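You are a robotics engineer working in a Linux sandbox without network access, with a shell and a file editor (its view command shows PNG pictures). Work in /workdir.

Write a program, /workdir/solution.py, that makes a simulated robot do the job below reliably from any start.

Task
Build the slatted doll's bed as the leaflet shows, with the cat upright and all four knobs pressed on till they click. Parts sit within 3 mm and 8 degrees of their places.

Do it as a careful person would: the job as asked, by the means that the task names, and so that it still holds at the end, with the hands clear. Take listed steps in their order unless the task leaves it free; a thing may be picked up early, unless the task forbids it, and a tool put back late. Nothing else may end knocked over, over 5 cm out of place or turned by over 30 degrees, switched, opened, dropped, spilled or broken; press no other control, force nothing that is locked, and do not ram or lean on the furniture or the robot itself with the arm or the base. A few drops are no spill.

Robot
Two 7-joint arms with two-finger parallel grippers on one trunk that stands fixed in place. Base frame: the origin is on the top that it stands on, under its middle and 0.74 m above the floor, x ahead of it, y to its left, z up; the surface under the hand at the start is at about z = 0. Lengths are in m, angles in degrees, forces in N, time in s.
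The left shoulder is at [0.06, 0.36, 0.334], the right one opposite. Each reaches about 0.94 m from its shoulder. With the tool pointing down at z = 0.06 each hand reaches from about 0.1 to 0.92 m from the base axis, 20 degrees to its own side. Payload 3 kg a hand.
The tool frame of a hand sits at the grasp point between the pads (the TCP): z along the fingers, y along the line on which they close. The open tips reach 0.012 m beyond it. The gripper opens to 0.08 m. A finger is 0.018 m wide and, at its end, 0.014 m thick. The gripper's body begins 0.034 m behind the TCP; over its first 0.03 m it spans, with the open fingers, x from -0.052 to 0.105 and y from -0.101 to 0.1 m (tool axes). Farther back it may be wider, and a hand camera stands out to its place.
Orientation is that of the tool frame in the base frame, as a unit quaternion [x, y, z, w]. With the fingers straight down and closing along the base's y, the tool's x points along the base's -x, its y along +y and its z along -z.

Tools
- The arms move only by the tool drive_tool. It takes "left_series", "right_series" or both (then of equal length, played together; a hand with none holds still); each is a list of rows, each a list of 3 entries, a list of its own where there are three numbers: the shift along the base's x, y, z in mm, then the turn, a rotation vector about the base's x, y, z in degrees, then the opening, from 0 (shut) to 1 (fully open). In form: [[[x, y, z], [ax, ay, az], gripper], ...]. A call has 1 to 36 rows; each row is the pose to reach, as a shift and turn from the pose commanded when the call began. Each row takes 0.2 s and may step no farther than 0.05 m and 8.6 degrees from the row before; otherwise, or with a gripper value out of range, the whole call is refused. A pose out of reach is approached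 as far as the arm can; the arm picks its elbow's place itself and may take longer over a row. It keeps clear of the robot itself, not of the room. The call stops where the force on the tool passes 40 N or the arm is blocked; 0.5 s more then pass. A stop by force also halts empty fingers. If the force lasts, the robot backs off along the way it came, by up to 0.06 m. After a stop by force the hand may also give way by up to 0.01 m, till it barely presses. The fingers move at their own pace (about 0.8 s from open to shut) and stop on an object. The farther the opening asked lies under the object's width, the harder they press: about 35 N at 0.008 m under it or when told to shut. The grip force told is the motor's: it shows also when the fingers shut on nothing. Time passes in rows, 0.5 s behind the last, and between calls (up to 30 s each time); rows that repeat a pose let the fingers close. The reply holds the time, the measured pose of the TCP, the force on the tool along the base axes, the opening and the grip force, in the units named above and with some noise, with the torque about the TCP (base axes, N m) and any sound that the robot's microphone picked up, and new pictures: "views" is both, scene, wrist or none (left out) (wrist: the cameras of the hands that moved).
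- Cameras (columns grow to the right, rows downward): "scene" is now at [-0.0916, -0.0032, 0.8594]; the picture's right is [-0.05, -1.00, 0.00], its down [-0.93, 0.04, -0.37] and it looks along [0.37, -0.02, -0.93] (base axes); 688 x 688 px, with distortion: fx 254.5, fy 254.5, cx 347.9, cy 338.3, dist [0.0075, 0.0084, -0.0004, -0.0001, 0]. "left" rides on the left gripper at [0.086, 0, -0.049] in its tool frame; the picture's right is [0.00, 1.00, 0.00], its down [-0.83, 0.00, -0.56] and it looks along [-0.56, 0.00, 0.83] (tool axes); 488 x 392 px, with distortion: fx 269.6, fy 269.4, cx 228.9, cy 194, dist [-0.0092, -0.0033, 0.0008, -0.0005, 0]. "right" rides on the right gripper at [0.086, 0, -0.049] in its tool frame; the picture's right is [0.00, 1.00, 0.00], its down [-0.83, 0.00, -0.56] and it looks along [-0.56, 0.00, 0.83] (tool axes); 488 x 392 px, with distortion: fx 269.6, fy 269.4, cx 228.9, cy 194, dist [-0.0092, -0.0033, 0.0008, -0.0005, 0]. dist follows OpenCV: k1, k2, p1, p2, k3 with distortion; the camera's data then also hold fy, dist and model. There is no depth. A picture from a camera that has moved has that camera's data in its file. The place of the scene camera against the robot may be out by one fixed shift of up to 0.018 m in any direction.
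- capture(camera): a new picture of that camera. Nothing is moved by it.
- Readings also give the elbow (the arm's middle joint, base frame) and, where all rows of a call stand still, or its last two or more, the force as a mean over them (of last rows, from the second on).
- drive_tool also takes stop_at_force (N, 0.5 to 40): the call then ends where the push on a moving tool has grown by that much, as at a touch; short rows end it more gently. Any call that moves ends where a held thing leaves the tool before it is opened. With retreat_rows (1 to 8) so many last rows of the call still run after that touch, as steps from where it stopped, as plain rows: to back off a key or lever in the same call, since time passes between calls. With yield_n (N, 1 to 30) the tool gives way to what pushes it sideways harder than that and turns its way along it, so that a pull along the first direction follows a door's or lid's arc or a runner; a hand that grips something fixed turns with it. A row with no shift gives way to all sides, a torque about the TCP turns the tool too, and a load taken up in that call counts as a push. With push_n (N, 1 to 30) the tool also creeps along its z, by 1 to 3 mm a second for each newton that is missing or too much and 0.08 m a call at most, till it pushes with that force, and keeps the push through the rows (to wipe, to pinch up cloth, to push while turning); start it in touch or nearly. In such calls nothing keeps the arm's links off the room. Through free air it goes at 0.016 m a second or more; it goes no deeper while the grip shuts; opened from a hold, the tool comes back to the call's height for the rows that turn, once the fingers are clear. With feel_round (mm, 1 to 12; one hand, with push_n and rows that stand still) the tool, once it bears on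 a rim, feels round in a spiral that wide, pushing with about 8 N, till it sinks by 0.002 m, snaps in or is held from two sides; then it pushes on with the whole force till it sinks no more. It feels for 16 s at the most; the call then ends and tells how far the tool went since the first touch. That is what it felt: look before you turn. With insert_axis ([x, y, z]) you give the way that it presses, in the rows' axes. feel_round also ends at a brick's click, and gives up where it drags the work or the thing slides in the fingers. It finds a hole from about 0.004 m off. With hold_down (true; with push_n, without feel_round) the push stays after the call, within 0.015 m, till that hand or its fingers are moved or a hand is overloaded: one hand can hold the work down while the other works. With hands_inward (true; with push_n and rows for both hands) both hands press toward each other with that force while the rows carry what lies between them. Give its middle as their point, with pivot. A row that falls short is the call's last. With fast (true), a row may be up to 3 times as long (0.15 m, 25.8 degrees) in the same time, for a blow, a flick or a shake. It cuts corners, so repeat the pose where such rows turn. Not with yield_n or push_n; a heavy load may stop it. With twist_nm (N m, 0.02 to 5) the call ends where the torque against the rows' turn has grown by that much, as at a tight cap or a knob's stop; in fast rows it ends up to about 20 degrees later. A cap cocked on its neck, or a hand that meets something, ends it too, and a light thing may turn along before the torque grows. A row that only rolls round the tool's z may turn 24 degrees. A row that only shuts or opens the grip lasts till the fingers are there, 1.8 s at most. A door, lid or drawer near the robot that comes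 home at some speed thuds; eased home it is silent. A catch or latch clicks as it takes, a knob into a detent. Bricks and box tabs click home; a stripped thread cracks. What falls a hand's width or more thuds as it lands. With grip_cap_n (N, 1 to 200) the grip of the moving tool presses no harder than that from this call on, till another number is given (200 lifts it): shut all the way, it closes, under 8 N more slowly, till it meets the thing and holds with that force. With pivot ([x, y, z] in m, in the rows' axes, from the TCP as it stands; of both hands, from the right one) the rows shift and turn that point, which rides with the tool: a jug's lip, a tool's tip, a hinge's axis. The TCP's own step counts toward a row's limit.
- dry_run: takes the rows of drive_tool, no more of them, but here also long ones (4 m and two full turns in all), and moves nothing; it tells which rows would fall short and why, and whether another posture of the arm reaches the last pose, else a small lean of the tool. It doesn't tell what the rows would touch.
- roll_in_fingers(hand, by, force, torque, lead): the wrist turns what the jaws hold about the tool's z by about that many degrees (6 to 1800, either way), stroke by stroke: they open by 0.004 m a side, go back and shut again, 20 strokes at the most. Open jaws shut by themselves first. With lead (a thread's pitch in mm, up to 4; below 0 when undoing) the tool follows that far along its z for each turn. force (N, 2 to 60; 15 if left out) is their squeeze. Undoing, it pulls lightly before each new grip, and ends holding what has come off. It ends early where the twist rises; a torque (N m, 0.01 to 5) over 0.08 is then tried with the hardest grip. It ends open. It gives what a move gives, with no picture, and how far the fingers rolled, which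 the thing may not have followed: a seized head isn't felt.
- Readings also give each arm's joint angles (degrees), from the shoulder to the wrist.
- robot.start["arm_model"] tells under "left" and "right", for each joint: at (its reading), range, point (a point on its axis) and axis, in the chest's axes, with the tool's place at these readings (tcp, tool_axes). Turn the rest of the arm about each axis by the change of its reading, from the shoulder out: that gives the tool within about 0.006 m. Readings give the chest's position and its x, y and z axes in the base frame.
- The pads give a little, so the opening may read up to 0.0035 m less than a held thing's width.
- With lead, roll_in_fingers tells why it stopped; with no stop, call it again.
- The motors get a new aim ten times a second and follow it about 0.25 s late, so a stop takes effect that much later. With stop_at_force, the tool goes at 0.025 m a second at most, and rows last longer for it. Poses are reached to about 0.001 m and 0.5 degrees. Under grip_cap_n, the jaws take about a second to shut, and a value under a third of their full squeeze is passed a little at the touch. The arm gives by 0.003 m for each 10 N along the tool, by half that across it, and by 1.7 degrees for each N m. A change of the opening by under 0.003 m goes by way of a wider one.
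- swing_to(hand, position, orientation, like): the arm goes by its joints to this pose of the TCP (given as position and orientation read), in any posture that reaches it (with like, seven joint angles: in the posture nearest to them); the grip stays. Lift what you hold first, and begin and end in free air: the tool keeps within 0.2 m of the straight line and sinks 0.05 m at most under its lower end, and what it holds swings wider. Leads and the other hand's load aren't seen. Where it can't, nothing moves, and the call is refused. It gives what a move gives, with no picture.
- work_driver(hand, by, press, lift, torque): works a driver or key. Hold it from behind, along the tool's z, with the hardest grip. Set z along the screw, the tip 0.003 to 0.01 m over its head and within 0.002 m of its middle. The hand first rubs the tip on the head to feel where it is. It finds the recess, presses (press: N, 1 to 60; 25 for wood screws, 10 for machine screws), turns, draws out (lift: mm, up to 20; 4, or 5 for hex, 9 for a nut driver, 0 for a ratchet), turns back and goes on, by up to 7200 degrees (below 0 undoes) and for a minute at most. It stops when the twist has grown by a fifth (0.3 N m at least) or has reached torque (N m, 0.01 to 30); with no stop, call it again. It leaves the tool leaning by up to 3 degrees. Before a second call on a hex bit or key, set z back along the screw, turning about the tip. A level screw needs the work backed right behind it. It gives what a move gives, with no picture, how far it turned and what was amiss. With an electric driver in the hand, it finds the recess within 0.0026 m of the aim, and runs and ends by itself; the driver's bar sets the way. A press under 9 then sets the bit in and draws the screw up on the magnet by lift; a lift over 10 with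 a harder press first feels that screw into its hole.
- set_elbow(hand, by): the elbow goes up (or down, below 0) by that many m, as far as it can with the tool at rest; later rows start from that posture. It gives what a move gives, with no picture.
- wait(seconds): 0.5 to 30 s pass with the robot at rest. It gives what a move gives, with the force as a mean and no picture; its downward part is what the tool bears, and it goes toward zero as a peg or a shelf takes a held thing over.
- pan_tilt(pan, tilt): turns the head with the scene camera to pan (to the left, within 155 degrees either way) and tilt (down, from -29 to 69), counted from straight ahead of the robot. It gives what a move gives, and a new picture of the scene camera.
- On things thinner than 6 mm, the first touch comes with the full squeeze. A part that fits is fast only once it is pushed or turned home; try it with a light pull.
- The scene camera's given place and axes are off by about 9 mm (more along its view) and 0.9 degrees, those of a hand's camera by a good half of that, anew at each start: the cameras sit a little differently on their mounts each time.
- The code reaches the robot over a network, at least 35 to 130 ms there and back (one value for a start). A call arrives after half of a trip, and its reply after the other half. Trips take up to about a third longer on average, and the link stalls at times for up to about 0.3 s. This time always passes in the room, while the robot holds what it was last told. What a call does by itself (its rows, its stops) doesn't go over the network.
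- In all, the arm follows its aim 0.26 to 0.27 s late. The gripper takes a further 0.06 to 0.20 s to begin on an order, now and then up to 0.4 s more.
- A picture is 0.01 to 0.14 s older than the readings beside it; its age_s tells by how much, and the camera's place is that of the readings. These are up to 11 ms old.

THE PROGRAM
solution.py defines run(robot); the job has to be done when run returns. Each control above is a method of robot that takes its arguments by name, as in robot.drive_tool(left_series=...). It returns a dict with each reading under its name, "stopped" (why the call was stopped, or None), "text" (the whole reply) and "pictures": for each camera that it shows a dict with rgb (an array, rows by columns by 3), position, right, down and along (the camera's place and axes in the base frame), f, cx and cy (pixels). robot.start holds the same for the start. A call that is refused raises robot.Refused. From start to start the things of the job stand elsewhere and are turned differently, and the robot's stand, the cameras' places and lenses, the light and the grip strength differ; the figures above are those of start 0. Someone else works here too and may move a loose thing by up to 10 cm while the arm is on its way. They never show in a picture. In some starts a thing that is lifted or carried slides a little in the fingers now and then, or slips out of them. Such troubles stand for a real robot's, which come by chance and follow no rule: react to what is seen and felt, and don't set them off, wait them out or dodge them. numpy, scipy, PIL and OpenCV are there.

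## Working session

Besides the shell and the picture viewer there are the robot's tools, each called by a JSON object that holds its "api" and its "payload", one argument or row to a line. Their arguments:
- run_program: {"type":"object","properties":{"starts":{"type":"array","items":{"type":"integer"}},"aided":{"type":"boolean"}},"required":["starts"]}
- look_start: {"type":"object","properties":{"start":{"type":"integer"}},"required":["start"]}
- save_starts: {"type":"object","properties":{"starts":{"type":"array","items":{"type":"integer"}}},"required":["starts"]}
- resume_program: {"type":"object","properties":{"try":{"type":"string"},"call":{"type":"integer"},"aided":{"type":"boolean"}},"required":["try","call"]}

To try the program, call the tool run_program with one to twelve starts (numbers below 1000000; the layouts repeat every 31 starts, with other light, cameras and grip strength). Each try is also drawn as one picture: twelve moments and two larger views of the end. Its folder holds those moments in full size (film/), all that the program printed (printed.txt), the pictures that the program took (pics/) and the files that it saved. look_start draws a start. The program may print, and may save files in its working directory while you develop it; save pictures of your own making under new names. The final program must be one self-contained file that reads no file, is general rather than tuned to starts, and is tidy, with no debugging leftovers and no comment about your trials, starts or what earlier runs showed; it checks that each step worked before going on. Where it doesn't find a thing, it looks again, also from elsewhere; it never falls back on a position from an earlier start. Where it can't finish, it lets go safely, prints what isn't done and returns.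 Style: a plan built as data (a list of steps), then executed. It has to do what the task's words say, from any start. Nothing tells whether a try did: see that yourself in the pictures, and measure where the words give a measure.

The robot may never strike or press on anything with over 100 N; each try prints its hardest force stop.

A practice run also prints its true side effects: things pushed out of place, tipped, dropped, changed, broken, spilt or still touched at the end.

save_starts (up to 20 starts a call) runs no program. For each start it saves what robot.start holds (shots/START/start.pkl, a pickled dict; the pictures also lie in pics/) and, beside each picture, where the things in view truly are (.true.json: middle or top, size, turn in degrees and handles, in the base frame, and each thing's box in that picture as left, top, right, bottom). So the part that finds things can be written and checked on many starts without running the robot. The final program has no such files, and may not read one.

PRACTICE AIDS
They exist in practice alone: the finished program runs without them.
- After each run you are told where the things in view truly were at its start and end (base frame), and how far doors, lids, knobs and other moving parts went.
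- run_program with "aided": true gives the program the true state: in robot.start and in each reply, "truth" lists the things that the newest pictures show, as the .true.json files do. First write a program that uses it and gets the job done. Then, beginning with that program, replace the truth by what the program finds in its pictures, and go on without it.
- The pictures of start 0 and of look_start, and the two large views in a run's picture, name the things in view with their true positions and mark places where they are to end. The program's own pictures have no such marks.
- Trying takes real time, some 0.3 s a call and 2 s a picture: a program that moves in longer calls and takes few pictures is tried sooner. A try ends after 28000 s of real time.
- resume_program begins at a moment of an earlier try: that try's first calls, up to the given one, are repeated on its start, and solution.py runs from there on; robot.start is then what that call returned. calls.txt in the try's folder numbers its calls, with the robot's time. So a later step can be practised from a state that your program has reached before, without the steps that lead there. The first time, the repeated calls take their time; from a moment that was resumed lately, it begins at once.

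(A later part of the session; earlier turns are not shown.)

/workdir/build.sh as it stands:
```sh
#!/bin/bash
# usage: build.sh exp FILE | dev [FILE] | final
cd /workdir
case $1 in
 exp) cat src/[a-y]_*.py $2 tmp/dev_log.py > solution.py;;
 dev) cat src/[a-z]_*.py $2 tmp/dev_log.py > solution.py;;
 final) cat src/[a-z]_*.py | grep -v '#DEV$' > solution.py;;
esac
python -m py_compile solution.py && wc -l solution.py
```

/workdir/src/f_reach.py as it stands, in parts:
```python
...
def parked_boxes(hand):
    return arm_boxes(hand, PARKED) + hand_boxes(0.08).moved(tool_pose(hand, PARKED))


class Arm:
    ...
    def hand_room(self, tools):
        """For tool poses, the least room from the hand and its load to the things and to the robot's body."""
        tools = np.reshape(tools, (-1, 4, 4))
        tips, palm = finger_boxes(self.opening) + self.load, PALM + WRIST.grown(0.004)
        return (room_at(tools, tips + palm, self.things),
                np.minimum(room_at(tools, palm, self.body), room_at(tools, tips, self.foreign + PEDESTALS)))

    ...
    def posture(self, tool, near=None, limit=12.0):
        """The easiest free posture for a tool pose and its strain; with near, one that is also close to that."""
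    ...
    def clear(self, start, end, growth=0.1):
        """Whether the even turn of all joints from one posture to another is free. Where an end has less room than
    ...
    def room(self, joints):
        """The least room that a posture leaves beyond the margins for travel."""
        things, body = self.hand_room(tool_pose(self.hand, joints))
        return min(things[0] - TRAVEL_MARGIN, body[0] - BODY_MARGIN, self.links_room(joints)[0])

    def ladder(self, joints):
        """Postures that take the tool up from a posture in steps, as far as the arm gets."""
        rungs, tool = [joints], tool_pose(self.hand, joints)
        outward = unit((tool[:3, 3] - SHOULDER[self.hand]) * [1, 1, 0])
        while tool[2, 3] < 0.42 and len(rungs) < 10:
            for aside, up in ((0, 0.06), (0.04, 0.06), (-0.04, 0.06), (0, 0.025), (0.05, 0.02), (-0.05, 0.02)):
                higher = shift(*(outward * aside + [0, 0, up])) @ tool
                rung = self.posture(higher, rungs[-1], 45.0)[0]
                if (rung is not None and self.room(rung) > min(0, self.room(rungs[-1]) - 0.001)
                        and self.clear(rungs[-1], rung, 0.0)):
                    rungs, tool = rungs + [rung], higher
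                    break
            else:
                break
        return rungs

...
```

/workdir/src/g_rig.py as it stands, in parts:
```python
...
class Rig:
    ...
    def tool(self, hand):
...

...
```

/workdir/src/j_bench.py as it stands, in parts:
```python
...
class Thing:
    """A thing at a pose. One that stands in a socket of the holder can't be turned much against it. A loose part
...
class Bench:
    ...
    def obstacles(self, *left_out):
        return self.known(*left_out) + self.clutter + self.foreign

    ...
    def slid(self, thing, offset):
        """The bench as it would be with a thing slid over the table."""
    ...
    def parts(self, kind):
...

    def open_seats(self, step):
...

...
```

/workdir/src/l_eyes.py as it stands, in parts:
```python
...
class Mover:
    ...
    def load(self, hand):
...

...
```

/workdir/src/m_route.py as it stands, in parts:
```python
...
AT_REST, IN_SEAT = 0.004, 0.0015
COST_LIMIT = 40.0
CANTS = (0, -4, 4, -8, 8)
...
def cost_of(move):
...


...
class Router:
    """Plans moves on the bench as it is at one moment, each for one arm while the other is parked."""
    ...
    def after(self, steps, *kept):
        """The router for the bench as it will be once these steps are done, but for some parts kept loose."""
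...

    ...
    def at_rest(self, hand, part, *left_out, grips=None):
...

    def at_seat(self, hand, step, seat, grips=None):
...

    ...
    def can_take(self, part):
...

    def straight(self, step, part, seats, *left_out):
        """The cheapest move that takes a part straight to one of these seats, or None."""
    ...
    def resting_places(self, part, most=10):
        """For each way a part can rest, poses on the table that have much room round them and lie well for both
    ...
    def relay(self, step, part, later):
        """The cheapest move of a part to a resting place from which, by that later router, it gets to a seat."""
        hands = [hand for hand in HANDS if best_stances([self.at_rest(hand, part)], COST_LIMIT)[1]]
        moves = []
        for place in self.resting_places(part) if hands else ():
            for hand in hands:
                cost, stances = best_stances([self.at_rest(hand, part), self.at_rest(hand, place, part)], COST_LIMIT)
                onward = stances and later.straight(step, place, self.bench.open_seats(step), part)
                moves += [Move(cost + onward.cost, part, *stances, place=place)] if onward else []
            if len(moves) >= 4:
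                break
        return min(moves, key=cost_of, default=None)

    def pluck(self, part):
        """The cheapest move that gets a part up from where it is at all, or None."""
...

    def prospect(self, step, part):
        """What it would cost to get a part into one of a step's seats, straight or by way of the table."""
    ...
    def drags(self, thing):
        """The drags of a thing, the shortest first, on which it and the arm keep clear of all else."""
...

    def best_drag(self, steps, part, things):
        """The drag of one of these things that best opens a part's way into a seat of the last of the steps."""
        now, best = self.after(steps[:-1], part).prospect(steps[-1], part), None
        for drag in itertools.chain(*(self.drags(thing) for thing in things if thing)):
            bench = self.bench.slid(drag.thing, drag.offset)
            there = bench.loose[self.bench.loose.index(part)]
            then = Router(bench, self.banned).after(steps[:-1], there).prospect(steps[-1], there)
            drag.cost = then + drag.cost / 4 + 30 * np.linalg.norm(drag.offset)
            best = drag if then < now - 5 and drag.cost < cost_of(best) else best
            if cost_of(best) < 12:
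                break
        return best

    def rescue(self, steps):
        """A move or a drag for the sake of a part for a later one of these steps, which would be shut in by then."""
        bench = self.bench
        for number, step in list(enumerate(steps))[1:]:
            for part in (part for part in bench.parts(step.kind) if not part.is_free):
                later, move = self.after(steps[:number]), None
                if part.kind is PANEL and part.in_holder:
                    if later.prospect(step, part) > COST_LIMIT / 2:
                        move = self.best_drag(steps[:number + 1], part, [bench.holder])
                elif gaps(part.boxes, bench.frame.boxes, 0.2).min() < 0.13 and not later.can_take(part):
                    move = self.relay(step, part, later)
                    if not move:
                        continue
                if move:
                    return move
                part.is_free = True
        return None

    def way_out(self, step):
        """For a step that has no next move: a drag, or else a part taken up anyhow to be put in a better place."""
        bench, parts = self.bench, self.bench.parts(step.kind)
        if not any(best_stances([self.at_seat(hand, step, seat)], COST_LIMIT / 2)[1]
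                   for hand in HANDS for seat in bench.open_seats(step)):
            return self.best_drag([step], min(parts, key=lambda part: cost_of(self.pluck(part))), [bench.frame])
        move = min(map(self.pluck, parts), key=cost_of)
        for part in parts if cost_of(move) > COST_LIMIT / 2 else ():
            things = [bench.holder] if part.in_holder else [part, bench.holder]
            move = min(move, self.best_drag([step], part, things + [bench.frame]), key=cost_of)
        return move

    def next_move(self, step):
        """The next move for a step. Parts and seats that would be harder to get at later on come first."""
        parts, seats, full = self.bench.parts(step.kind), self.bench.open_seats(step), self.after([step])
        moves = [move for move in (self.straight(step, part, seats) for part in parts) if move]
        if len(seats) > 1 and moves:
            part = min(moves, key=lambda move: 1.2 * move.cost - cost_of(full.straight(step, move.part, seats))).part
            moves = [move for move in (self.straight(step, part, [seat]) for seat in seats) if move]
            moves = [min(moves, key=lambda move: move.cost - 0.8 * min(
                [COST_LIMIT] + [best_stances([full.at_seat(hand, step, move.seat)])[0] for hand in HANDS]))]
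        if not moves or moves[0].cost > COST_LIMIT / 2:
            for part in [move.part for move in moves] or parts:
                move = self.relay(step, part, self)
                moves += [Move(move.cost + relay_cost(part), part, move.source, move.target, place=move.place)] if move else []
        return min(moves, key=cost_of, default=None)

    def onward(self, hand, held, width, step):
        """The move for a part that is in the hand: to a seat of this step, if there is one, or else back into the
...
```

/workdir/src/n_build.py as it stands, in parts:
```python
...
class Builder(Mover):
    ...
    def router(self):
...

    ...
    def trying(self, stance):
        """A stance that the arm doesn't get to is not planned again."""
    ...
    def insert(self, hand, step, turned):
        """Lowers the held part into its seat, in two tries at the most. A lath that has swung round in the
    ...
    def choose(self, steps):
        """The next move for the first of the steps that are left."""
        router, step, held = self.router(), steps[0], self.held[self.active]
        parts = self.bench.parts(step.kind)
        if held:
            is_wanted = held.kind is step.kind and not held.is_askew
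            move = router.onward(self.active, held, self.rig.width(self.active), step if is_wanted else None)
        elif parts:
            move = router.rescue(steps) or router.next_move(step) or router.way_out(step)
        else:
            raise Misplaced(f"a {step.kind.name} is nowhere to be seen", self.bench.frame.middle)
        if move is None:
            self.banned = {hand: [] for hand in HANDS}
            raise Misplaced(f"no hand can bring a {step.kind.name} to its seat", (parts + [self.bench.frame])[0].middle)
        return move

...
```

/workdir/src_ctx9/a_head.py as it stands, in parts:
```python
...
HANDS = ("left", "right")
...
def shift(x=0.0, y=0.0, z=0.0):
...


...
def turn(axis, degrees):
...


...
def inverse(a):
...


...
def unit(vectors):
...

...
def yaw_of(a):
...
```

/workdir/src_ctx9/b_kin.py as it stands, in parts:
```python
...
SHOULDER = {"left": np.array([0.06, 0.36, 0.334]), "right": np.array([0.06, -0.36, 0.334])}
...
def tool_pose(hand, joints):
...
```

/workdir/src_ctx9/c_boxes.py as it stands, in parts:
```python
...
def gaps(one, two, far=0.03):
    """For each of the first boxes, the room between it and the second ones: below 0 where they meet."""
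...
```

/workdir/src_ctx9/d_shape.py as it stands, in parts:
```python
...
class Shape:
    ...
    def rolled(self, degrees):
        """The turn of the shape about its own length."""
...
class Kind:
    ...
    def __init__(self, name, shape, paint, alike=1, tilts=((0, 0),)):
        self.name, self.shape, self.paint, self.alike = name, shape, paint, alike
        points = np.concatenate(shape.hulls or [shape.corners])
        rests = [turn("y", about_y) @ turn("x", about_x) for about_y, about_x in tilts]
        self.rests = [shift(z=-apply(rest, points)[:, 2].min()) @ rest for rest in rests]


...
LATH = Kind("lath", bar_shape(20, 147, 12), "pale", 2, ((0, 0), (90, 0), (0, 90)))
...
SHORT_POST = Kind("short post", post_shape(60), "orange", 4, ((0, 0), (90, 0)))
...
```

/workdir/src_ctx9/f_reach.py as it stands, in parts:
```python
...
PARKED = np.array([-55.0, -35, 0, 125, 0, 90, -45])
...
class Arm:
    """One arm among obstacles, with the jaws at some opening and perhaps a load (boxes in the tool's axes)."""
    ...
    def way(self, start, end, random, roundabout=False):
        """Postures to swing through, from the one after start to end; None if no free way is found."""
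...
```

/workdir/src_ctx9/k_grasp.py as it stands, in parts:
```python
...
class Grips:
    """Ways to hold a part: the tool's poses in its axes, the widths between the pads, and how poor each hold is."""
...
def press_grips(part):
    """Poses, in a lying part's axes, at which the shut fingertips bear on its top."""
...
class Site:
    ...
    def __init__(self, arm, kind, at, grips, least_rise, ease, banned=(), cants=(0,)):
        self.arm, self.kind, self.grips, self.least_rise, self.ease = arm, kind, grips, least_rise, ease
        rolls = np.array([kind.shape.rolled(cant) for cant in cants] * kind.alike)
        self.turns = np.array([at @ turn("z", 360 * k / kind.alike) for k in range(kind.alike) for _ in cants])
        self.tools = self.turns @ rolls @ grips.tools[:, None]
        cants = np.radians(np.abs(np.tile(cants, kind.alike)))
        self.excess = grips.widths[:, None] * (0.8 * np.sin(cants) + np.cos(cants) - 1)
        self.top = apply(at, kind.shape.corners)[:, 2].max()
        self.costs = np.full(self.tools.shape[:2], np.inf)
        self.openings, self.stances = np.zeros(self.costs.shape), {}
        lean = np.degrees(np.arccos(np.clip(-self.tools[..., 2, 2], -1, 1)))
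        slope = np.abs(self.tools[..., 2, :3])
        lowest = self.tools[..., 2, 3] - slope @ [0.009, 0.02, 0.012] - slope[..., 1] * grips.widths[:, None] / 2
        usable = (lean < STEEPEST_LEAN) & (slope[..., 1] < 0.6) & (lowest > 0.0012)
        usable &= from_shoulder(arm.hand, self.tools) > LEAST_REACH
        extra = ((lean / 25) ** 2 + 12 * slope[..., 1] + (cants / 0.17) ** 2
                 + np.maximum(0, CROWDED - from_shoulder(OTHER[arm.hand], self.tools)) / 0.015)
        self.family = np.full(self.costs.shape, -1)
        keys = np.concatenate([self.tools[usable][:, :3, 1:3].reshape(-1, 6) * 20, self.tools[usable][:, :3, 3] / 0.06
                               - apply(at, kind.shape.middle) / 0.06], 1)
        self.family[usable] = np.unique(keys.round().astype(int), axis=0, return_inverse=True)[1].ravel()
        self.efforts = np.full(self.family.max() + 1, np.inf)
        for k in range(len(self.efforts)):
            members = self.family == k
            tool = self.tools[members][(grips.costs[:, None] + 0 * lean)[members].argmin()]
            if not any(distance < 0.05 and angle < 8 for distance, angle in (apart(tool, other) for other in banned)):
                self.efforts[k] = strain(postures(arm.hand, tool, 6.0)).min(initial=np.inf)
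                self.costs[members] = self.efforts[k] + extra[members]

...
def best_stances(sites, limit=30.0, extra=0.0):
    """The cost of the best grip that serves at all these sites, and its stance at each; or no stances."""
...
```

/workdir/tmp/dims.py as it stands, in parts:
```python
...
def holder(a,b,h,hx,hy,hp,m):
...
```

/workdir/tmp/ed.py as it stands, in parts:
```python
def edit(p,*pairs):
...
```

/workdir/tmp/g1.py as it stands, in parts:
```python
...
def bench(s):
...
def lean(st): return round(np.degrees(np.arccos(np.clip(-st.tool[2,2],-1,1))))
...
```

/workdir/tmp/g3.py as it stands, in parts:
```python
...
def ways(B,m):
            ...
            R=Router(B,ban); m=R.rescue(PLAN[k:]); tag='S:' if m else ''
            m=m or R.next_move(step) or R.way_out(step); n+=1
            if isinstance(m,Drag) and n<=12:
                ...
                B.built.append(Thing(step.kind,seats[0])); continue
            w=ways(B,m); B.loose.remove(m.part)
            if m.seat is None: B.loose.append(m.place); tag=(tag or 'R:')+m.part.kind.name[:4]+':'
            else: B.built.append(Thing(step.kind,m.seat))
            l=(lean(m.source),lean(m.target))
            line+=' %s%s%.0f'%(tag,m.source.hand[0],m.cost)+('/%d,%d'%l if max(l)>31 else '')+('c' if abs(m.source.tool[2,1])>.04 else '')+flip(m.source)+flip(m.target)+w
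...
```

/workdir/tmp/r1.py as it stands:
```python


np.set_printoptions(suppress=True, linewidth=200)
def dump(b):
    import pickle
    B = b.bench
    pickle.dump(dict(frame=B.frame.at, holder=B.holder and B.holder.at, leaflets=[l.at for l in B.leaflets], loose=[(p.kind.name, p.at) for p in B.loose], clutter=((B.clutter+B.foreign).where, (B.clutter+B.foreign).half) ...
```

View /workdir/tmp/stock/5.png

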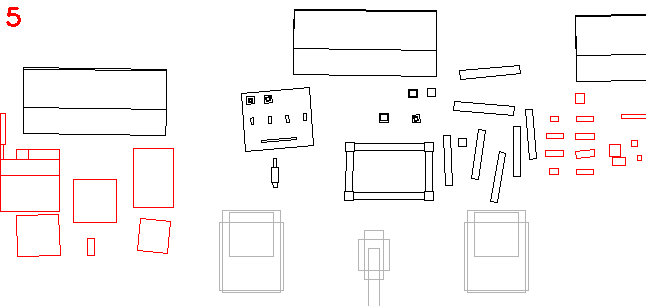

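```bash
cd /workdir/tmp && cat > m8.py <<'EOF'
from g1 import *
np.set_printoptions(precision=3,suppress=True,linewidth=200)
B=bench(5); R=Router(B,{h:[] for h in HANDS}).after(PLAN[:4]); B=R.bench; step=PLAN[4]
a,p=B.parts(SHORT_POST); B.loose.remove(a); B.built.append(Thing(SHORT_POST,step.seats[1])); R=Router(B,R.banned)
for h in HANDS:
    c,st=best_stances([R.at_seat(h,step,step.seats[0])],40); print(h,c,st and lean(st[0]))
print(cost_of(R.relay(step,p,R)),cost_of(R.pluck(p)))
for pl in R.resting_places(p):
    print(pl.middle,pl.at[:3,2],[round(best_stances([R.at_rest(h,p),R.at_rest(h,pl,p)],40)[0],1) for h in HANDS],cost_of(R.straight(step,pl,step.seats[:1],p)))
m=R.way_out(step); print(m.__dict__)
EOF
python m8.py
```

```text
left 0.41295912055958045 15
right 4.575798309477098 30
60.0 0.5817965166118971
[0.44  0.05  0.043] [0. 0. 1.] [inf, inf] 0.8164886685681393
[0.44  0.05  0.043] [0. 0. 1.] [inf, inf] 0.7733753298376939
[0.24  0.175 0.043] [0. 0. 1.] [inf, inf] 9.033376322591682
[0.24  0.175 0.043] [0. 0. 1.] [inf, inf] 6.040683498742431
[ 0.415 -0.225  0.043] [0. 0. 1.] [inf, inf] 0.7985297957833383
[ 0.415 -0.225  0.043] [0. 0. 1.] [inf, inf] 0.7958549224504295
[ 0.415 -0.1    0.043] [0. 0. 1.] [inf, inf] 0.8004151735243106
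[0.14  0.2   0.043] [0. 0. 1.] [inf, inf] 6.6502035478064485
[0.14  0.2   0.043] [0. 0. 1.] [inf, inf] 6.701764661049421
[ 0.415 -0.1    0.043] [0. 0. 1.] [inf, inf] 0.7877005838361929
[0.44  0.075 0.011] [0. 1. 0.] [13.9, 1.5] 60.0
[0.44  0.075 0.011] [-0. -1.  0.] [12.8, 1.6] 60.0
[0.415 0.1   0.011] [-0.707  0.707  0.   ] [inf, 5.4] 60.0
[0.215 0.175 0.011] [1. 0. 0.] [inf, inf] 60.0
[0.215 0.175 0.011] [-1.  0.  0.] [inf, inf] 60.0
[0.24  0.2   0.011] [0. 1. 0.] [inf, 4.7] 60.0
[0.24  0.2   0.011] [-0. -1.  0.] [inf, 4.1] 60.0
[0.415 0.1   0.011] [ 0.707 -0.707  0.   ] [12.5, 1.0] 60.0
[0.215 0.2   0.011] [0.707 0.707 0.   ] [inf, 1.0] 60.0
[0.215 0.2   0.011] [-0.707  0.707  0.   ] [inf, 4.9] 60.0
{'cost': np.float64(0.5817965166118971), 'part': <g1.Thing object at 0x7f6eddf97f70>, 'source': <g1.Stance object at 0x7f6ec1543bb0>, 'target': None, 'seat': None, 'place': None}
```

```bash
cd /workdir/tmp && cat >> m8.py <<'EOF'
B.loose.remove(m.part); st=m.source; held=Thing(m.part.kind,inverse(st.grip)); held.origin=m.part
print(st.hand,lean(st),st.tool[:3,:3],st.width)
m2=Router(B,R.banned).onward(st.hand,held,st.width,None); print(m2 and m2.__dict__)
R=Router(B,R.banned); grips=Grips(inverse(held.at), st.width, 0.0)
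for place in R.resting_places(held)[9:13]:
    rolls = [place.at @ held.kind.shape.rolled(cant) for cant in (0, -28, 28, -45, 45)]
    at = min(rolls, key=lambda at: round(abs((at @ grips.tools[0])[2, 1]), 1))
    print(place.middle,(at@grips.tools[0])[2,:3], [ (at@turn('z',90*k)@grips.tools[0])[2,:3] for k in range(4)])
EOF
python m8.py | tail -12
```

```text
[0.415 0.1   0.011] [ 0.707 -0.707  0.   ] [12.5, 1.0] 60.0
[0.215 0.2   0.011] [0.707 0.707 0.   ] [inf, 1.0] 60.0
[0.215 0.2   0.011] [-0.707  0.707  0.   ] [inf, 4.9] 60.0
{'cost': np.float64(0.5817965166118971), 'part': <g1.Thing object at 0x7fd7b1c93f70>, 'source': <g1.Stance object at 0x7fd7973a7bb0>, 'target': None, 'seat': None, 'place': None}
right 15 [[-0.966 -0.008 -0.259]
 [-0.008  1.    -0.002]
 [ 0.259 -0.    -0.966]] 0.022
None
[ 0.415 -0.1    0.043] [-0.966  0.    -0.259] [array([-0.966,  0.   , -0.259]), array([-0.966,  0.   , -0.259]), array([-0.966,  0.   , -0.259]), array([-0.966,  0.   , -0.259])]
[0.44  0.075 0.011] [-0.183 -0.707  0.683] [array([-0.183, -0.707,  0.683]), array([ 0.183, -0.707, -0.683]), array([ 0.183,  0.707, -0.683]), array([-0.183,  0.707,  0.683])]
[0.44  0.075 0.011] [-0.183 -0.707  0.683] [array([-0.183, -0.707,  0.683]), array([ 0.183, -0.707, -0.683]), array([ 0.183,  0.707, -0.683]), array([-0.183,  0.707,  0.683])]
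[0.415 0.1   0.011] [-0.183 -0.707  0.683] [array([-0.183, -0.707,  0.683]), array([ 0.183, -0.707, -0.683]), array([ 0.183,  0.707, -0.683]), array([-0.183,  0.707,  0.683])]
```

```bash
cd /workdir && python - <<'EOF'
import sys; sys.path.insert(0,'tmp'); from ed import edit
edit('m_route.py',
('''            rolls = [place.at @ held.kind.shape.rolled(cant) for cant in (0, -28, 28, -45, 45)]
            at = min(rolls, key=lambda at: round(abs((at @ grips.tools[0])[2, 1]), 1))
''','''            rolls = [place.at @ held.kind.shape.rolled(cant) for cant in (0, -28, 28, -45, 45)]
            at = min(rolls, key=lambda at: np.abs((at @ held.kind.likenesses @ grips.tools[0])[:, 2, 1]).min().round(1))
'''),
('''        moves = [move for move in (self.straight(step, part, seats) for part in parts) if move]
        if len(seats) > 1 and moves:
''','''        moves = [move for move in (self.straight(step, part, seats) for part in parts) if move]
        if len(seats) == len(parts) == 2 and moves:
            pairs = [(self.straight(step, parts[i], [seats[j]]), full.straight(step, parts[1 - i], [seats[1 - j]]))
                     for i in (0, 1) for j in (0, 1)]
            moves = [min((pair for pair in pairs if pair[0]), key=lambda pair: 1.1 * pair[0].cost + cost_of(pair[1]))[0]]
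        elif len(seats) > 1 and moves:
'''))
edit('d_shape.py',
('''        points = np.concatenate(shape.hulls or [shape.corners])
        rests =''','''        self.likenesses = np.array([turn("z", 360 * k / alike) for k in range(alike)])
        points = np.concatenate(shape.hulls or [shape.corners])
        rests ='''))
edit('k_grasp.py',
('''np.array([at @ turn("z", 360 * k / kind.alike) for k in range(kind.alike) for _ in cants])''','np.repeat(at @ kind.likenesses, len(cants), 0)'))
EOF
cd tmp; export OMP_NUM_THREADS=1 OPENBLAS_NUM_THREADS=1
(python g3.py 5 2 8 18 10 > A.txt 2>&1 &) ; timeout 400 python g3.py 12 21 6 17 > B.txt 2>&1; sleep 45; cat A.txt B.txt
```

```text
5  | l3c r6 l1 r6c l8 | r0 r1 | r0 r0 r0 r1 | l1 | l1 r8/30,60 | r5 | l4 | l0 r1 | l0 l1 t 40
2  | l3c l6c l1 l3 r9 | r0 r0 | r0 r0 r0 r0 | r1 | r2 DRAG[short post [ 9. 49.] by short post r lean30 c17] l14/45,45 | r1 | r2 | r0 l0 | l1 l2 t 91
8  | r2 l4 r7c r7c r4c | r3 l1 | r1 r3 l4 l5 | r0 | r0 PLUCK(w29)shor:l16/45,45 r0 | l14/45,45 | r5 | l1 r1 | r0 l2 t 51
18  | l2 l3c l1 l3 l8c | r1 l2 | r0 r0 r1 l3 | r0 | r1 R:shor:l27/45,45c l8/30,60 | l13/45,45 | r1 | r0 l0 | l0 l1 t 35
12  | l13 l9 l16 R:lath:r31c[NFW0][NFW1] l7 DRAG[frame [ -26. -148.] by lath l lean15 c34] R:lath:l20 r6 | l3 l11/45,45 | l9/45,45 l7 l9/45,45 l7 | l9 | l3 l16/45,45 | l8/45,45 | r1 | l2 l8/45,45 | l4 l12/45,45 t 69
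21  | r5 r1 r2 r2 l9 | l0 l5 | l1 l1 l3 l4 | l2 | l9 r11 | l1 | R:foot:l23c r0 | l0 r13 | r0 l3 t 70
6  | r7 l8 l3 l9c R:lath:r20 r9 | r0 r0 | r1 r0 l1 r1 | l1 | l1 r1 | l2 | r5 | r0 r1 | l1 l1 t 48
17  | S:shor:r4 l7 l9c r1 l2 r5 | l0 l4 | r1 l2 l3 l4 | r1c | l0 l15/45,45 | r5 | r0 | l0 r0 | l1 l2 t 47
```

```bash
cd /workdir/tmp && python - <<'EOF'
s=open('g3.py').read()
s=s.replace("            w=ways(B,m); B.loose.remove(m.part)\n","""            w=ways(B,m)
            if w: st=m.source if 'NFW0' in w else m.target; ban[st.hand].append(st.tool); line+=' '+w+st.hand[0]+'%.0f'%m.cost; continue
            B.loose.remove(m.part)
""")
open('g3.py','w').write(s)
EOF
cat > m9.py <<'EOF'
from g1 import *
np.set_printoptions(precision=3,suppress=True,linewidth=200)
B=bench(27); R=Router(B,{h:[] for h in HANDS})
print(B.frame.middle,yaw_of(B.frame.at),B.holder.middle)
for k,step in list(enumerate(PLAN))[1:]:
    later=R.after(PLAN[:k])
    for p in B.parts(step.kind):
        if not p.in_holder: print(p.kind.name,p.middle,R.can_take(p),later.can_take(p),[round(best_stances([R.at_rest(h,p)],60)[0],1) for h in HANDS],[round(best_stances([later.at_rest(h,p)],60)[0],1) for h in HANDS])
    print(step.name,[[round(best_stances([later.at_seat(h,step,x)],60)[0],1) for h in HANDS] for x in step.seats])
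EOF
export OMP_NUM_THREADS=1 OPENBLAS_NUM_THREADS=1
(python g3.py 12 > A.txt 2>&1 &) ; python m9.py; sleep 100; cat A.txt
```

```text
[0.315 0.37  0.025] -90.03125719991344 [0.325 0.645 0.009]
stand the tall posts at the head [[3.4, inf], [0.5, 4.1]]
stand the slats between them [[2.3, inf], [1.7, 4.4], [1.7, 4.4], [0.6, inf]]
head rail [0.473 0.074 0.008] True True [0.2, 0.2] [0.2, 0.2]
put the head rail on [[1.6, inf]]
short post [0.209 0.759 0.043] True True [0.0, inf] [0.0, inf]
short post [0.153 0.602 0.043] True True [3.4, inf] [3.4, inf]
stand the short posts at the foot [[4.8, 0.4], [0.6, 0.0]]
stand the cat panel between them [[3.6, 0.0]]
foot rail [0.567 0.036 0.008] True True [0.2, 0.2] [0.2, 0.2]
put the foot rail on [[2.0, 0.0]]
ball knob [0.441 0.522 0.017] True True [0.0, inf] [0.4, inf]
ball knob [0.181 0.426 0.017] False False [inf, inf] [inf, inf]
press the ball knobs on at the head [[3.0, 3.5], [0.4, 3.3]]
flat knob [0.442 0.412 0.009] True True [0.1, inf] [1.1, inf]
flat knob [0.284 0.199 0.009] True True [2.1, 0.2] [3.1, 1.8]
press the flat knobs on at the foot [[3.4, 0.4], [0.4, 0.0]]
```

```bash
cd /workdir/tmp && cat A.txt; grep -E "^(ball|flat|DRAG)" ../runs/029_start27/log.txt | cut -c1-200; python - <<'EOF'
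from g1 import *
rows=pickle.load(open('swings.pkl','rb'))
np.set_printoptions(precision=3,suppress=True,linewidth=200)
for run,s,h,T,q,ref,q0,q1,_ in rows:
    if s==27 and np.linalg.norm(T[:2,3]-(.181,.426))<.05 and T[2,3]<.1: print(h,T[:3,3],T[:3,2],q.round(),ref)
EOF
```

```text
ball knob [-117.   72.] l 1184 c0.7 seen 0.70 p0.85 s1.0 [-0.2  0.2] seen 0.49 p0.55 s1.0 [0.1 0.2] w-2.9  | frame 0.91 [-0.1  0.2] 0.04 > [ 0.1 -0.   0.1] ['snap']
DRAG frame [  26. -148.    0.] lath r 1225 c16.1 | frame 0.84 [0.1 0.2] 0.0 w-0.9  slid [  26.8 -146.6    0. ] [-1.   5.   1.1] None
ball knob [-117.  -72.] l 1306 c11.0 seen 0.59 p0.85 s1.0 [-1.7  0.9] w-1.9  | frame 0.73 [-0.5  0.1] 0.1 > [ 0.8 -0.1  0.1] ['snap']
flat knob [117.  72.] l 1351 c1.4 seen 0.78 p0.95 s1.0 [-0.2  0.1] seen 0.79 p0.94 s1.0 [0.1 0.1] w-1.1  | frame 0.83 [ 0. -0.] 0.07 > [ 0.2 -0.  -0. ] ['snap']
DRAG frame [60.  0.  0.] lath r 1389 c5.7 | frame 0.80 [-0.1  0. ] 0.06 w-0.7  slid [58.2  1.3  0. ] [-4.1 -2.6  1.8] None
flat knob [117. -72.] r 1466 c3.1 seen 0.75 p0.92 s1.0 [0.5 0.3] seen 0.78 p0.95 s1.0 [-1.  -0.1] w-0.9  | frame 0.94 [ 0.1 -0. ] 0.01 > [ 0.4 -0.1 -0.1] ['snap']
left [0.187 0.427 0.064] [-0.612 -0.354 -0.707] [ 71.  54. -74. 165.  56.  80. -43.] False
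left [0.185 0.428 0.064] [-0.612 -0.354 -0.707] [ 70.  51. -74. 165.  54.  78. -42.] False
```

```bash
cd /workdir/tmp && sleep 30; cat A.txt; pgrep -af g3.py; cat > m10.py <<'EOF'
from g1 import *
np.set_printoptions(precision=3,suppress=True,linewidth=200)
B=bench(12); R=Router(B,{h:[] for h in HANDS})
print(B.frame.middle,yaw_of(B.frame.at),B.holder.middle)
print([[round(best_stances([R.at_seat(h,PLAN[0],x)],60)[0],1) for h in HANDS] for x in PLAN[0].seats])
for p in B.parts(LATH):
    print(p.middle,[round(best_stances([R.at_rest(h,p)],60)[0],1) for h in HANDS],[round(best_stances([R.at_rest(h,p,grips=press_grips(p))],60)[0],1) for h in HANDS])
EOF
python m10.py
```

```text
[0.265 0.52  0.025] -90.00648943051006 [0.155 0.8   0.009]
[[7.3, inf], [1.6, inf], [3.4, inf], [3.3, inf], [21.2, inf]]
[0.391 0.462 0.006] [inf, inf] [1.0, inf]
[0.082 0.522 0.006] [11.6, inf] [9.3, inf]
[0.256 0.199 0.006] [4.0, 0.4] [3.5, 0.0]
[0.193 0.091 0.006] [2.3, 0.4] [3.2, 0.0]
[0.017 0.204 0.006] [inf, 14.7] [8.6, 10.6]
```

```bash
cd /workdir/tmp && sleep 120; cat A.txt; pgrep -af g3.py; ps -o etime,cputime -p $(pgrep -f g3.py | head -1); cat > m11.py <<'EOF'
from g1 import *
np.set_printoptions(precision=1,suppress=True,linewidth=200)
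B=bench(12); R=Router(B,{h:[] for h in HANDS}); p=B.parts(LATH)[4]
c,st=best_stances([R.at_rest('right',p)],60); x=st[0]; h='right'
A=Arm(h,B.obstacles(),parked_boxes('left'),x.opening)
L=A.ladder(x.above); print(' lean',lean(x),'room',round(A.room(x.above)*1e3,1),np.array(A.hand_room(tool_pose(h,x.above))).ravel()*1e3,len(L))
for q in L: print('    ',tool_pose(h,q)[:3,3]*1e3,tool_pose(h,q)[:3,2],q,round(A.room(q)*1e3,1))
t=time.time(); w=A.way(PARKED,x.above,np.random.default_rng(0)); print(w and len(w),time.time()-t)
EOF
python m11.py
```

```text
    ELAPSED     TIME
      06:16 00:06:15
 lean 4 room 1.0 [30.  12.2] 5
     [ -1.3 167.9  55.5] [ 0.1 -0.  -1. ] [-14.  -64.4 111.7 122.5  73.   58.3 -10. ] 1.0
     [ -1.3 167.9  80.5] [ 0.1 -0.  -1. ] [-11.3 -65.6 107.1 123.2  72.7  62.5 -10. ] 0.1
     [ -1.3 167.9 140.5] [ 0.1 -0.  -1. ] [ -6.8 -68.5  97.  123.7  71.2  71.9 -10. ] -0.5
     [ -1.3 167.9 200.5] [ 0.1 -0.  -1. ] [ -4.9 -70.5  88.3 122.6  68.6  80.3 -10. ] -0.9
     [ -1.3 167.9 225.5] [ 0.1 -0.  -1. ] [ -4.6 -71.1  85.  121.6  67.4  83.5 -10. ] 0.7
None 2.3305373191833496
```

```bash
cd /workdir && pkill -f g3.py; python - <<'EOF'
import sys; sys.path.insert(0,'tmp'); from ed import edit
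edit('f_reach.py',
(('        outward = unit(','                rung = self.posture'),'''        out = unit((tool[:3, 3] - SHOULDER[self.hand]) * [1, 1, 0])
        steps = ((0 * out, 0.06), (0.04 * out, 0.06), (-0.04 * out, 0.06), ((0.05, 0, 0), 0.03), (0 * out, 0.025),
                 (0.05 * out, 0.02), (-0.05 * out, 0.02), ((0.05, 0, 0), 0.0))
        while tool[2, 3] < 0.42 and len(rungs) < 12:
            for aside, up in steps:
                higher = shift(*aside[:2], up) @ tool
'''))
EOF
cd tmp; python m11.py;  export OMP_NUM_THREADS=1 OPENBLAS_NUM_THREADS=1; V=1 timeout 300 python g3.py 12 | cut -c1-250
```

```text
 lean 4 room 1.0 [30.  12.2] 5
     [ -1.3 167.9  55.5] [ 0.1 -0.  -1. ] [-14.  -64.4 111.7 122.5  73.   58.3 -10. ] 1.0
     [ -1.3 167.9  80.5] [ 0.1 -0.  -1. ] [-11.3 -65.6 107.1 123.2  72.7  62.5 -10. ] 0.1
     [ -1.3 167.9 140.5] [ 0.1 -0.  -1. ] [ -6.8 -68.5  97.  123.7  71.2  71.9 -10. ] -0.5
     [ -1.3 167.9 200.5] [ 0.1 -0.  -1. ] [ -4.9 -70.5  88.3 122.6  68.6  80.3 -10. ] -0.9
     [ -1.3 167.9 225.5] [ 0.1 -0.  -1. ] [ -4.6 -71.1  85.  121.6  67.4  83.5 -10. ] 0.7
None 2.322009325027466
 | 0
 | l13 8
 | l13 l9 13
 | l13 l9 l16 17
 | l13 l9 l16 [NFW0][NFW1]r31 23
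```

```bash
cd /workdir/tmp && cat >> m11.py <<'EOF'
q=L[-1]; T=tool_pose(h,q)
for q in (L[0],L[2],L[-1]):
  T=tool_pose(h,q)
  for d in ((.05,0,.03),(.05,0,0),(.03,-.02,0),(0,-.04,.06)):
    r=A.posture(shift(*d)@T,q,45.)[0]; print(d,r,r is not None and (round(A.room(r)*1e3,1),np.array(A.hand_room(tool_pose(h,r))).ravel()*1e3,A.clear(q,r,0.)))
print(T[:3,:3])
EOF
python m11.py | tail -16; cat > m12.py <<'EOF'
from g1 import *
import cProfile,pstats
np.set_printoptions(precision=3,suppress=True,linewidth=200)
B=bench(12); ban={h:[] for h in HANDS}; step=PLAN[0]
for _ in range(3):
    m=Router(B,ban).next_move(step); B.loose.remove(m.part); B.built.append(Thing(LATH,m.seat)); print(m.part.middle,m.seat[:2,3])
m=Router(B,ban).next_move(step); ban['right'].append(m.source.tool); print(m.part.middle)
pickle.dump(([p.at for p in B.parts(LATH)],[p.at for p in B.built],ban),open('m12.pkl','wb'))
R=Router(B,ban); t=time.time(); m=R.next_move(step); print(m and m.__dict__,time.time()-t)
for p in B.parts(LATH): print(p.middle,cost_of(R.pluck(p)))
p=B.parts(LATH)[0]
for thing in (p,B.holder,B.frame):
    t=time.time(); D=list(R.drags(thing)); print(thing.kind.name,len(D),time.time()-t)
d=list(R.drags(p))[0]; bench_=B.slid(p,d.offset); there=bench_.loose[B.loose.index(p)]
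pr=cProfile.Profile(); pr.enable(); print(Router(bench_,ban).after([],there).prospect(step,there)); pr.disable(); pstats.Stats(pr).sort_stats('cumtime').print_stats(14)
EOF
timeout 500 python m12.py | cut -c1-200
```

```text
None 2.1696085929870605
(0.05, 0, 0.03) None False
(0.05, 0, 0) None False
(0.03, -0.02, 0) None False
(0, -0.04, 0.06) None False
(0.05, 0, 0.03) None False
(0.05, 0, 0) None False
(0.03, -0.02, 0) None False
(0, -0.04, 0.06) None False
(0.05, 0, 0.03) [ -9.6 -73.1  80.6 120.9  66.9  88.  -16. ] (np.float64(-21.2), array([ 30. , -11.2]), np.True_)
(0.05, 0, 0) [ -9.4 -72.7  84.3 122.4  68.5  84.4 -16. ] (np.float64(-16.4), array([30. , -6.4]), np.True_)
(0.03, -0.02, 0) None False
(0, -0.04, 0.06) None False
[[-0.4 -0.9  0.1]
 [-0.9  0.4 -0. ]
 [ 0.  -0.1 -1. ]]
[0.082 0.522 0.006] [0. 0.]
[0.193 0.091 0.006] [-0.04  0.  ]
[0.256 0.199 0.006] [0.04 0.  ]
[0.017 0.204 0.006]
None 1.02392578125
[0.391 0.462 0.006] 60.0
[0.017 0.204 0.006] 60.0
lath 43 0.7694790363311768
holder 49 1.998877763748169
frame 19 1.5751268863677979
inf
         321548 function calls (319203 primitive calls) in 1.292 seconds

   Ordered by: cumulative time
   List reduced from 209 to 14 due to restriction <14>

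   ncalls  tottime  percall  cumtime  percall filename:lineno(function)
        1    0.000    0.000    1.292    1.292 <string>:1961(prospect)
    601/2    0.000    0.000    1.129    0.565 {built-in method builtins.min}
        8    0.000    0.000    1.129    0.141 <string>:1964(<genexpr>)
        6    0.002    0.000    1.129    0.188 <string>:1661(best_stances)
      578    0.002    0.000    1.060    0.002 <string>:248(room_at)
       85    0.010    0.000    1.054    0.012 <string>:1629(check_room)
      582    0.428    0.001    1.036    0.002 <string>:222(gaps)
     5852    0.371    0.000    0.371    0.000 {method 'reduce' of 'numpy.ufunc' objects}
        6    0.000    0.000    0.161    0.027 <string>:1881(site)
        6    0.057    0.009    0.154    0.026 <string>:1597(__init__)
        2    0.000    0.000    0.099    0.049 <string>:1887(at_rest)
     3492    0.030    0.000    0.093    0.000 <string>:217(nearest_within)
```

```bash
cd /workdir && python - <<'EOF'
import sys; sys.path.insert(0,'tmp'); from ed import edit
edit('f_reach.py',
("(0.05 * out, 0.02), (-0.05 * out, 0.02), ((0.05, 0, 0), 0.0))","(0.05 * out, 0.02), (-0.05 * out, 0.02))"))
edit('m_route.py',
(('    def way_out(','    def next_move('),'''    def way_out(self, step, move):
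        """For a step whose next move is hard, or that has none: a drag that opens a better one, or else a part
        taken up anyhow to be put in a better place."""
        bench, parts = self.bench, self.bench.parts(step.kind)
        if not any(best_stances([self.at_seat(hand, step, seat)], COST_LIMIT / 2)[1]
                   for hand in HANDS for seat in bench.open_seats(step)):
            easiest = min(parts, key=lambda part: cost_of(self.pluck(part)))
            return min(move, self.best_drag([step], easiest, [bench.frame]), key=cost_of)
        move = move or min(map(self.pluck, parts), key=cost_of)
        for part in parts:
            things = [bench.holder, bench.frame] if part.in_holder else [part, bench.holder, bench.frame]
            for thing in filter(None, things):
                if cost_of(move) > COST_LIMIT / 2 and gaps(thing.boxes, part.boxes, 0.2).min() < 0.15:
                    move = min(move, self.best_drag([step], part, [thing]), key=cost_of)
        return move

'''),
('''        return min(moves, key=cost_of, default=None)

    def onward''','''        move = min(moves, key=cost_of, default=None)
        return move if cost_of(move) < HARD else self.way_out(step, move)

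    def onward'''),
("COST_LIMIT = 40.0","COST_LIMIT, HARD = 40.0, 25.0"),
('''    def best_drag(self, steps, part, things):
        """The drag of one of these things that best''','''    def best_drag(self, steps, part, thing):
        """The drag of a thing that best'''),
("for drag in itertools.chain(*(self.drags(thing) for thing in things if thing)):","for drag in self.drags(thing):"),
("part, [bench.holder])","part, bench.holder)"),
("easiest, [bench.frame])","easiest, bench.frame)"),
("part, [thing])","part, thing)"))
edit('n_build.py',("router.rescue(steps) or router.next_move(step) or router.way_out(step)","router.rescue(steps) or router.next_move(step)"))
EOF
cd tmp; sed -i 's/m=m or R.next_move(step) or R.way_out(step)/m=m or R.next_move(step)/' g3.py; export OMP_NUM_THREADS=1 OPENBLAS_NUM_THREADS=1; (python g3.py 7 18 11 30 > A.txt 2>&1 &) ; V=1 timeout 500 python g3.py 12 | cut -c1-350 | awk 'NR<12 || /t [0-9]+$/'; cat A.txt
```

```text
 | 0
 | l13 6
 | l13 l9 10
 | l13 l9 l16 13
 | l13 l9 l16 DRAG[lath [ -4. -25.] by lath l lean0 c12] 76
| l13 l9 l16 DRAG[lath [ -4. -25.] by lath l lean0 c12] l11c 78
 lean0 c12] l11c DRAG[frame [ 10. -59.] by lath l lean0 c20] 107
] l11c DRAG[frame [ 10. -59.] by lath l lean0 c20] [NFW0]r16 110
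0 c20] [NFW0]r16 DRAG[lath [113. -41.] by lath r lean28 c13] 145
] [NFW0]r16 DRAG[lath [113. -41.] by lath r lean28 c13] r5 | 146
NFW0]r16 DRAG[lath [113. -41.] by lath r lean28 c13] r5 | l1 147
12  | l13 l9 l16 DRAG[lath [ -4. -25.] by lath l lean0 c12] l11c DRAG[frame [ 10. -59.] by lath l lean0 c20] [NFW0]r16 DRAG[lath [113. -41.] by lath r lean28 c13] r5 | l1 l3 | l1 l1 l4 l3 | l3 | l4 l13/45,45 | l6 | r1 | l0 l3 | l3 DRAG[flat knob [ 13. -22.] by flat knob l lean28 c18] R:flat:l12 r5 t 202
7  | l3c l4c r4 l4 r7 | r4 r4 | r5 l4 r8 DRAG[frame [30.  0.] by lath r lean0 c2] r1 | r1 | r0 r1 | r1 | r0 | l1 r1 | r0 r2 t 57
18  | l2 l3c l1 l3 l8c | r1 l2 | r0 r0 r1 l3 | r0 | r1 R:shor:l27/45,45c l8/30,60 | l13/45,45 | r1 | r0 l0 | l0 l1 t 35
11  | S:DRAG[holder [30.  0.] by tall post r lean15 c10] r3 l0 l1 l2 DRAG[lath [-38. -32.] by lath l lean0 c6] r4c | r1 l1 | r0 r0 r1 l5 | r1 | r0 l1 | r8 | l0 | l1 r1 | l0 r0 t 86
```

```bash
cd /workdir && pkill -f g3.py; cat tmp/A.txt | tail -1; cat > tmp/r3.py <<'EOF'
exec(open('/workdir/tmp/r1.py').read())
import os as _os
if _os.getcwd().endswith('17'):
    _run0 = run
    def run(robot):
        import cProfile, time
        pr = cProfile.Profile(time.process_time); pr.enable()
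        try: return _run0(robot)
        finally: pr.disable(); pr.dump_stats('prof.out')
EOF
cat tmp/r1.py > tmp/r4.py; tail -n +2 tmp/r3.py >> tmp/r4.py; ./build.sh dev tmp/r4.py
```

```text
11  | S:DRAG[holder [30.  0.] by tall post r lean15 c10] r3 l0 l1 l2 DRAG[lath [-38. -32.] by lath l lean0 c6] r4c | r1 l1 | r0 r0 r1 l5 | r1 | r0 l1 | r8 | l0 | l1 r1 | l0 r0 t 86
2565 solution.py
```

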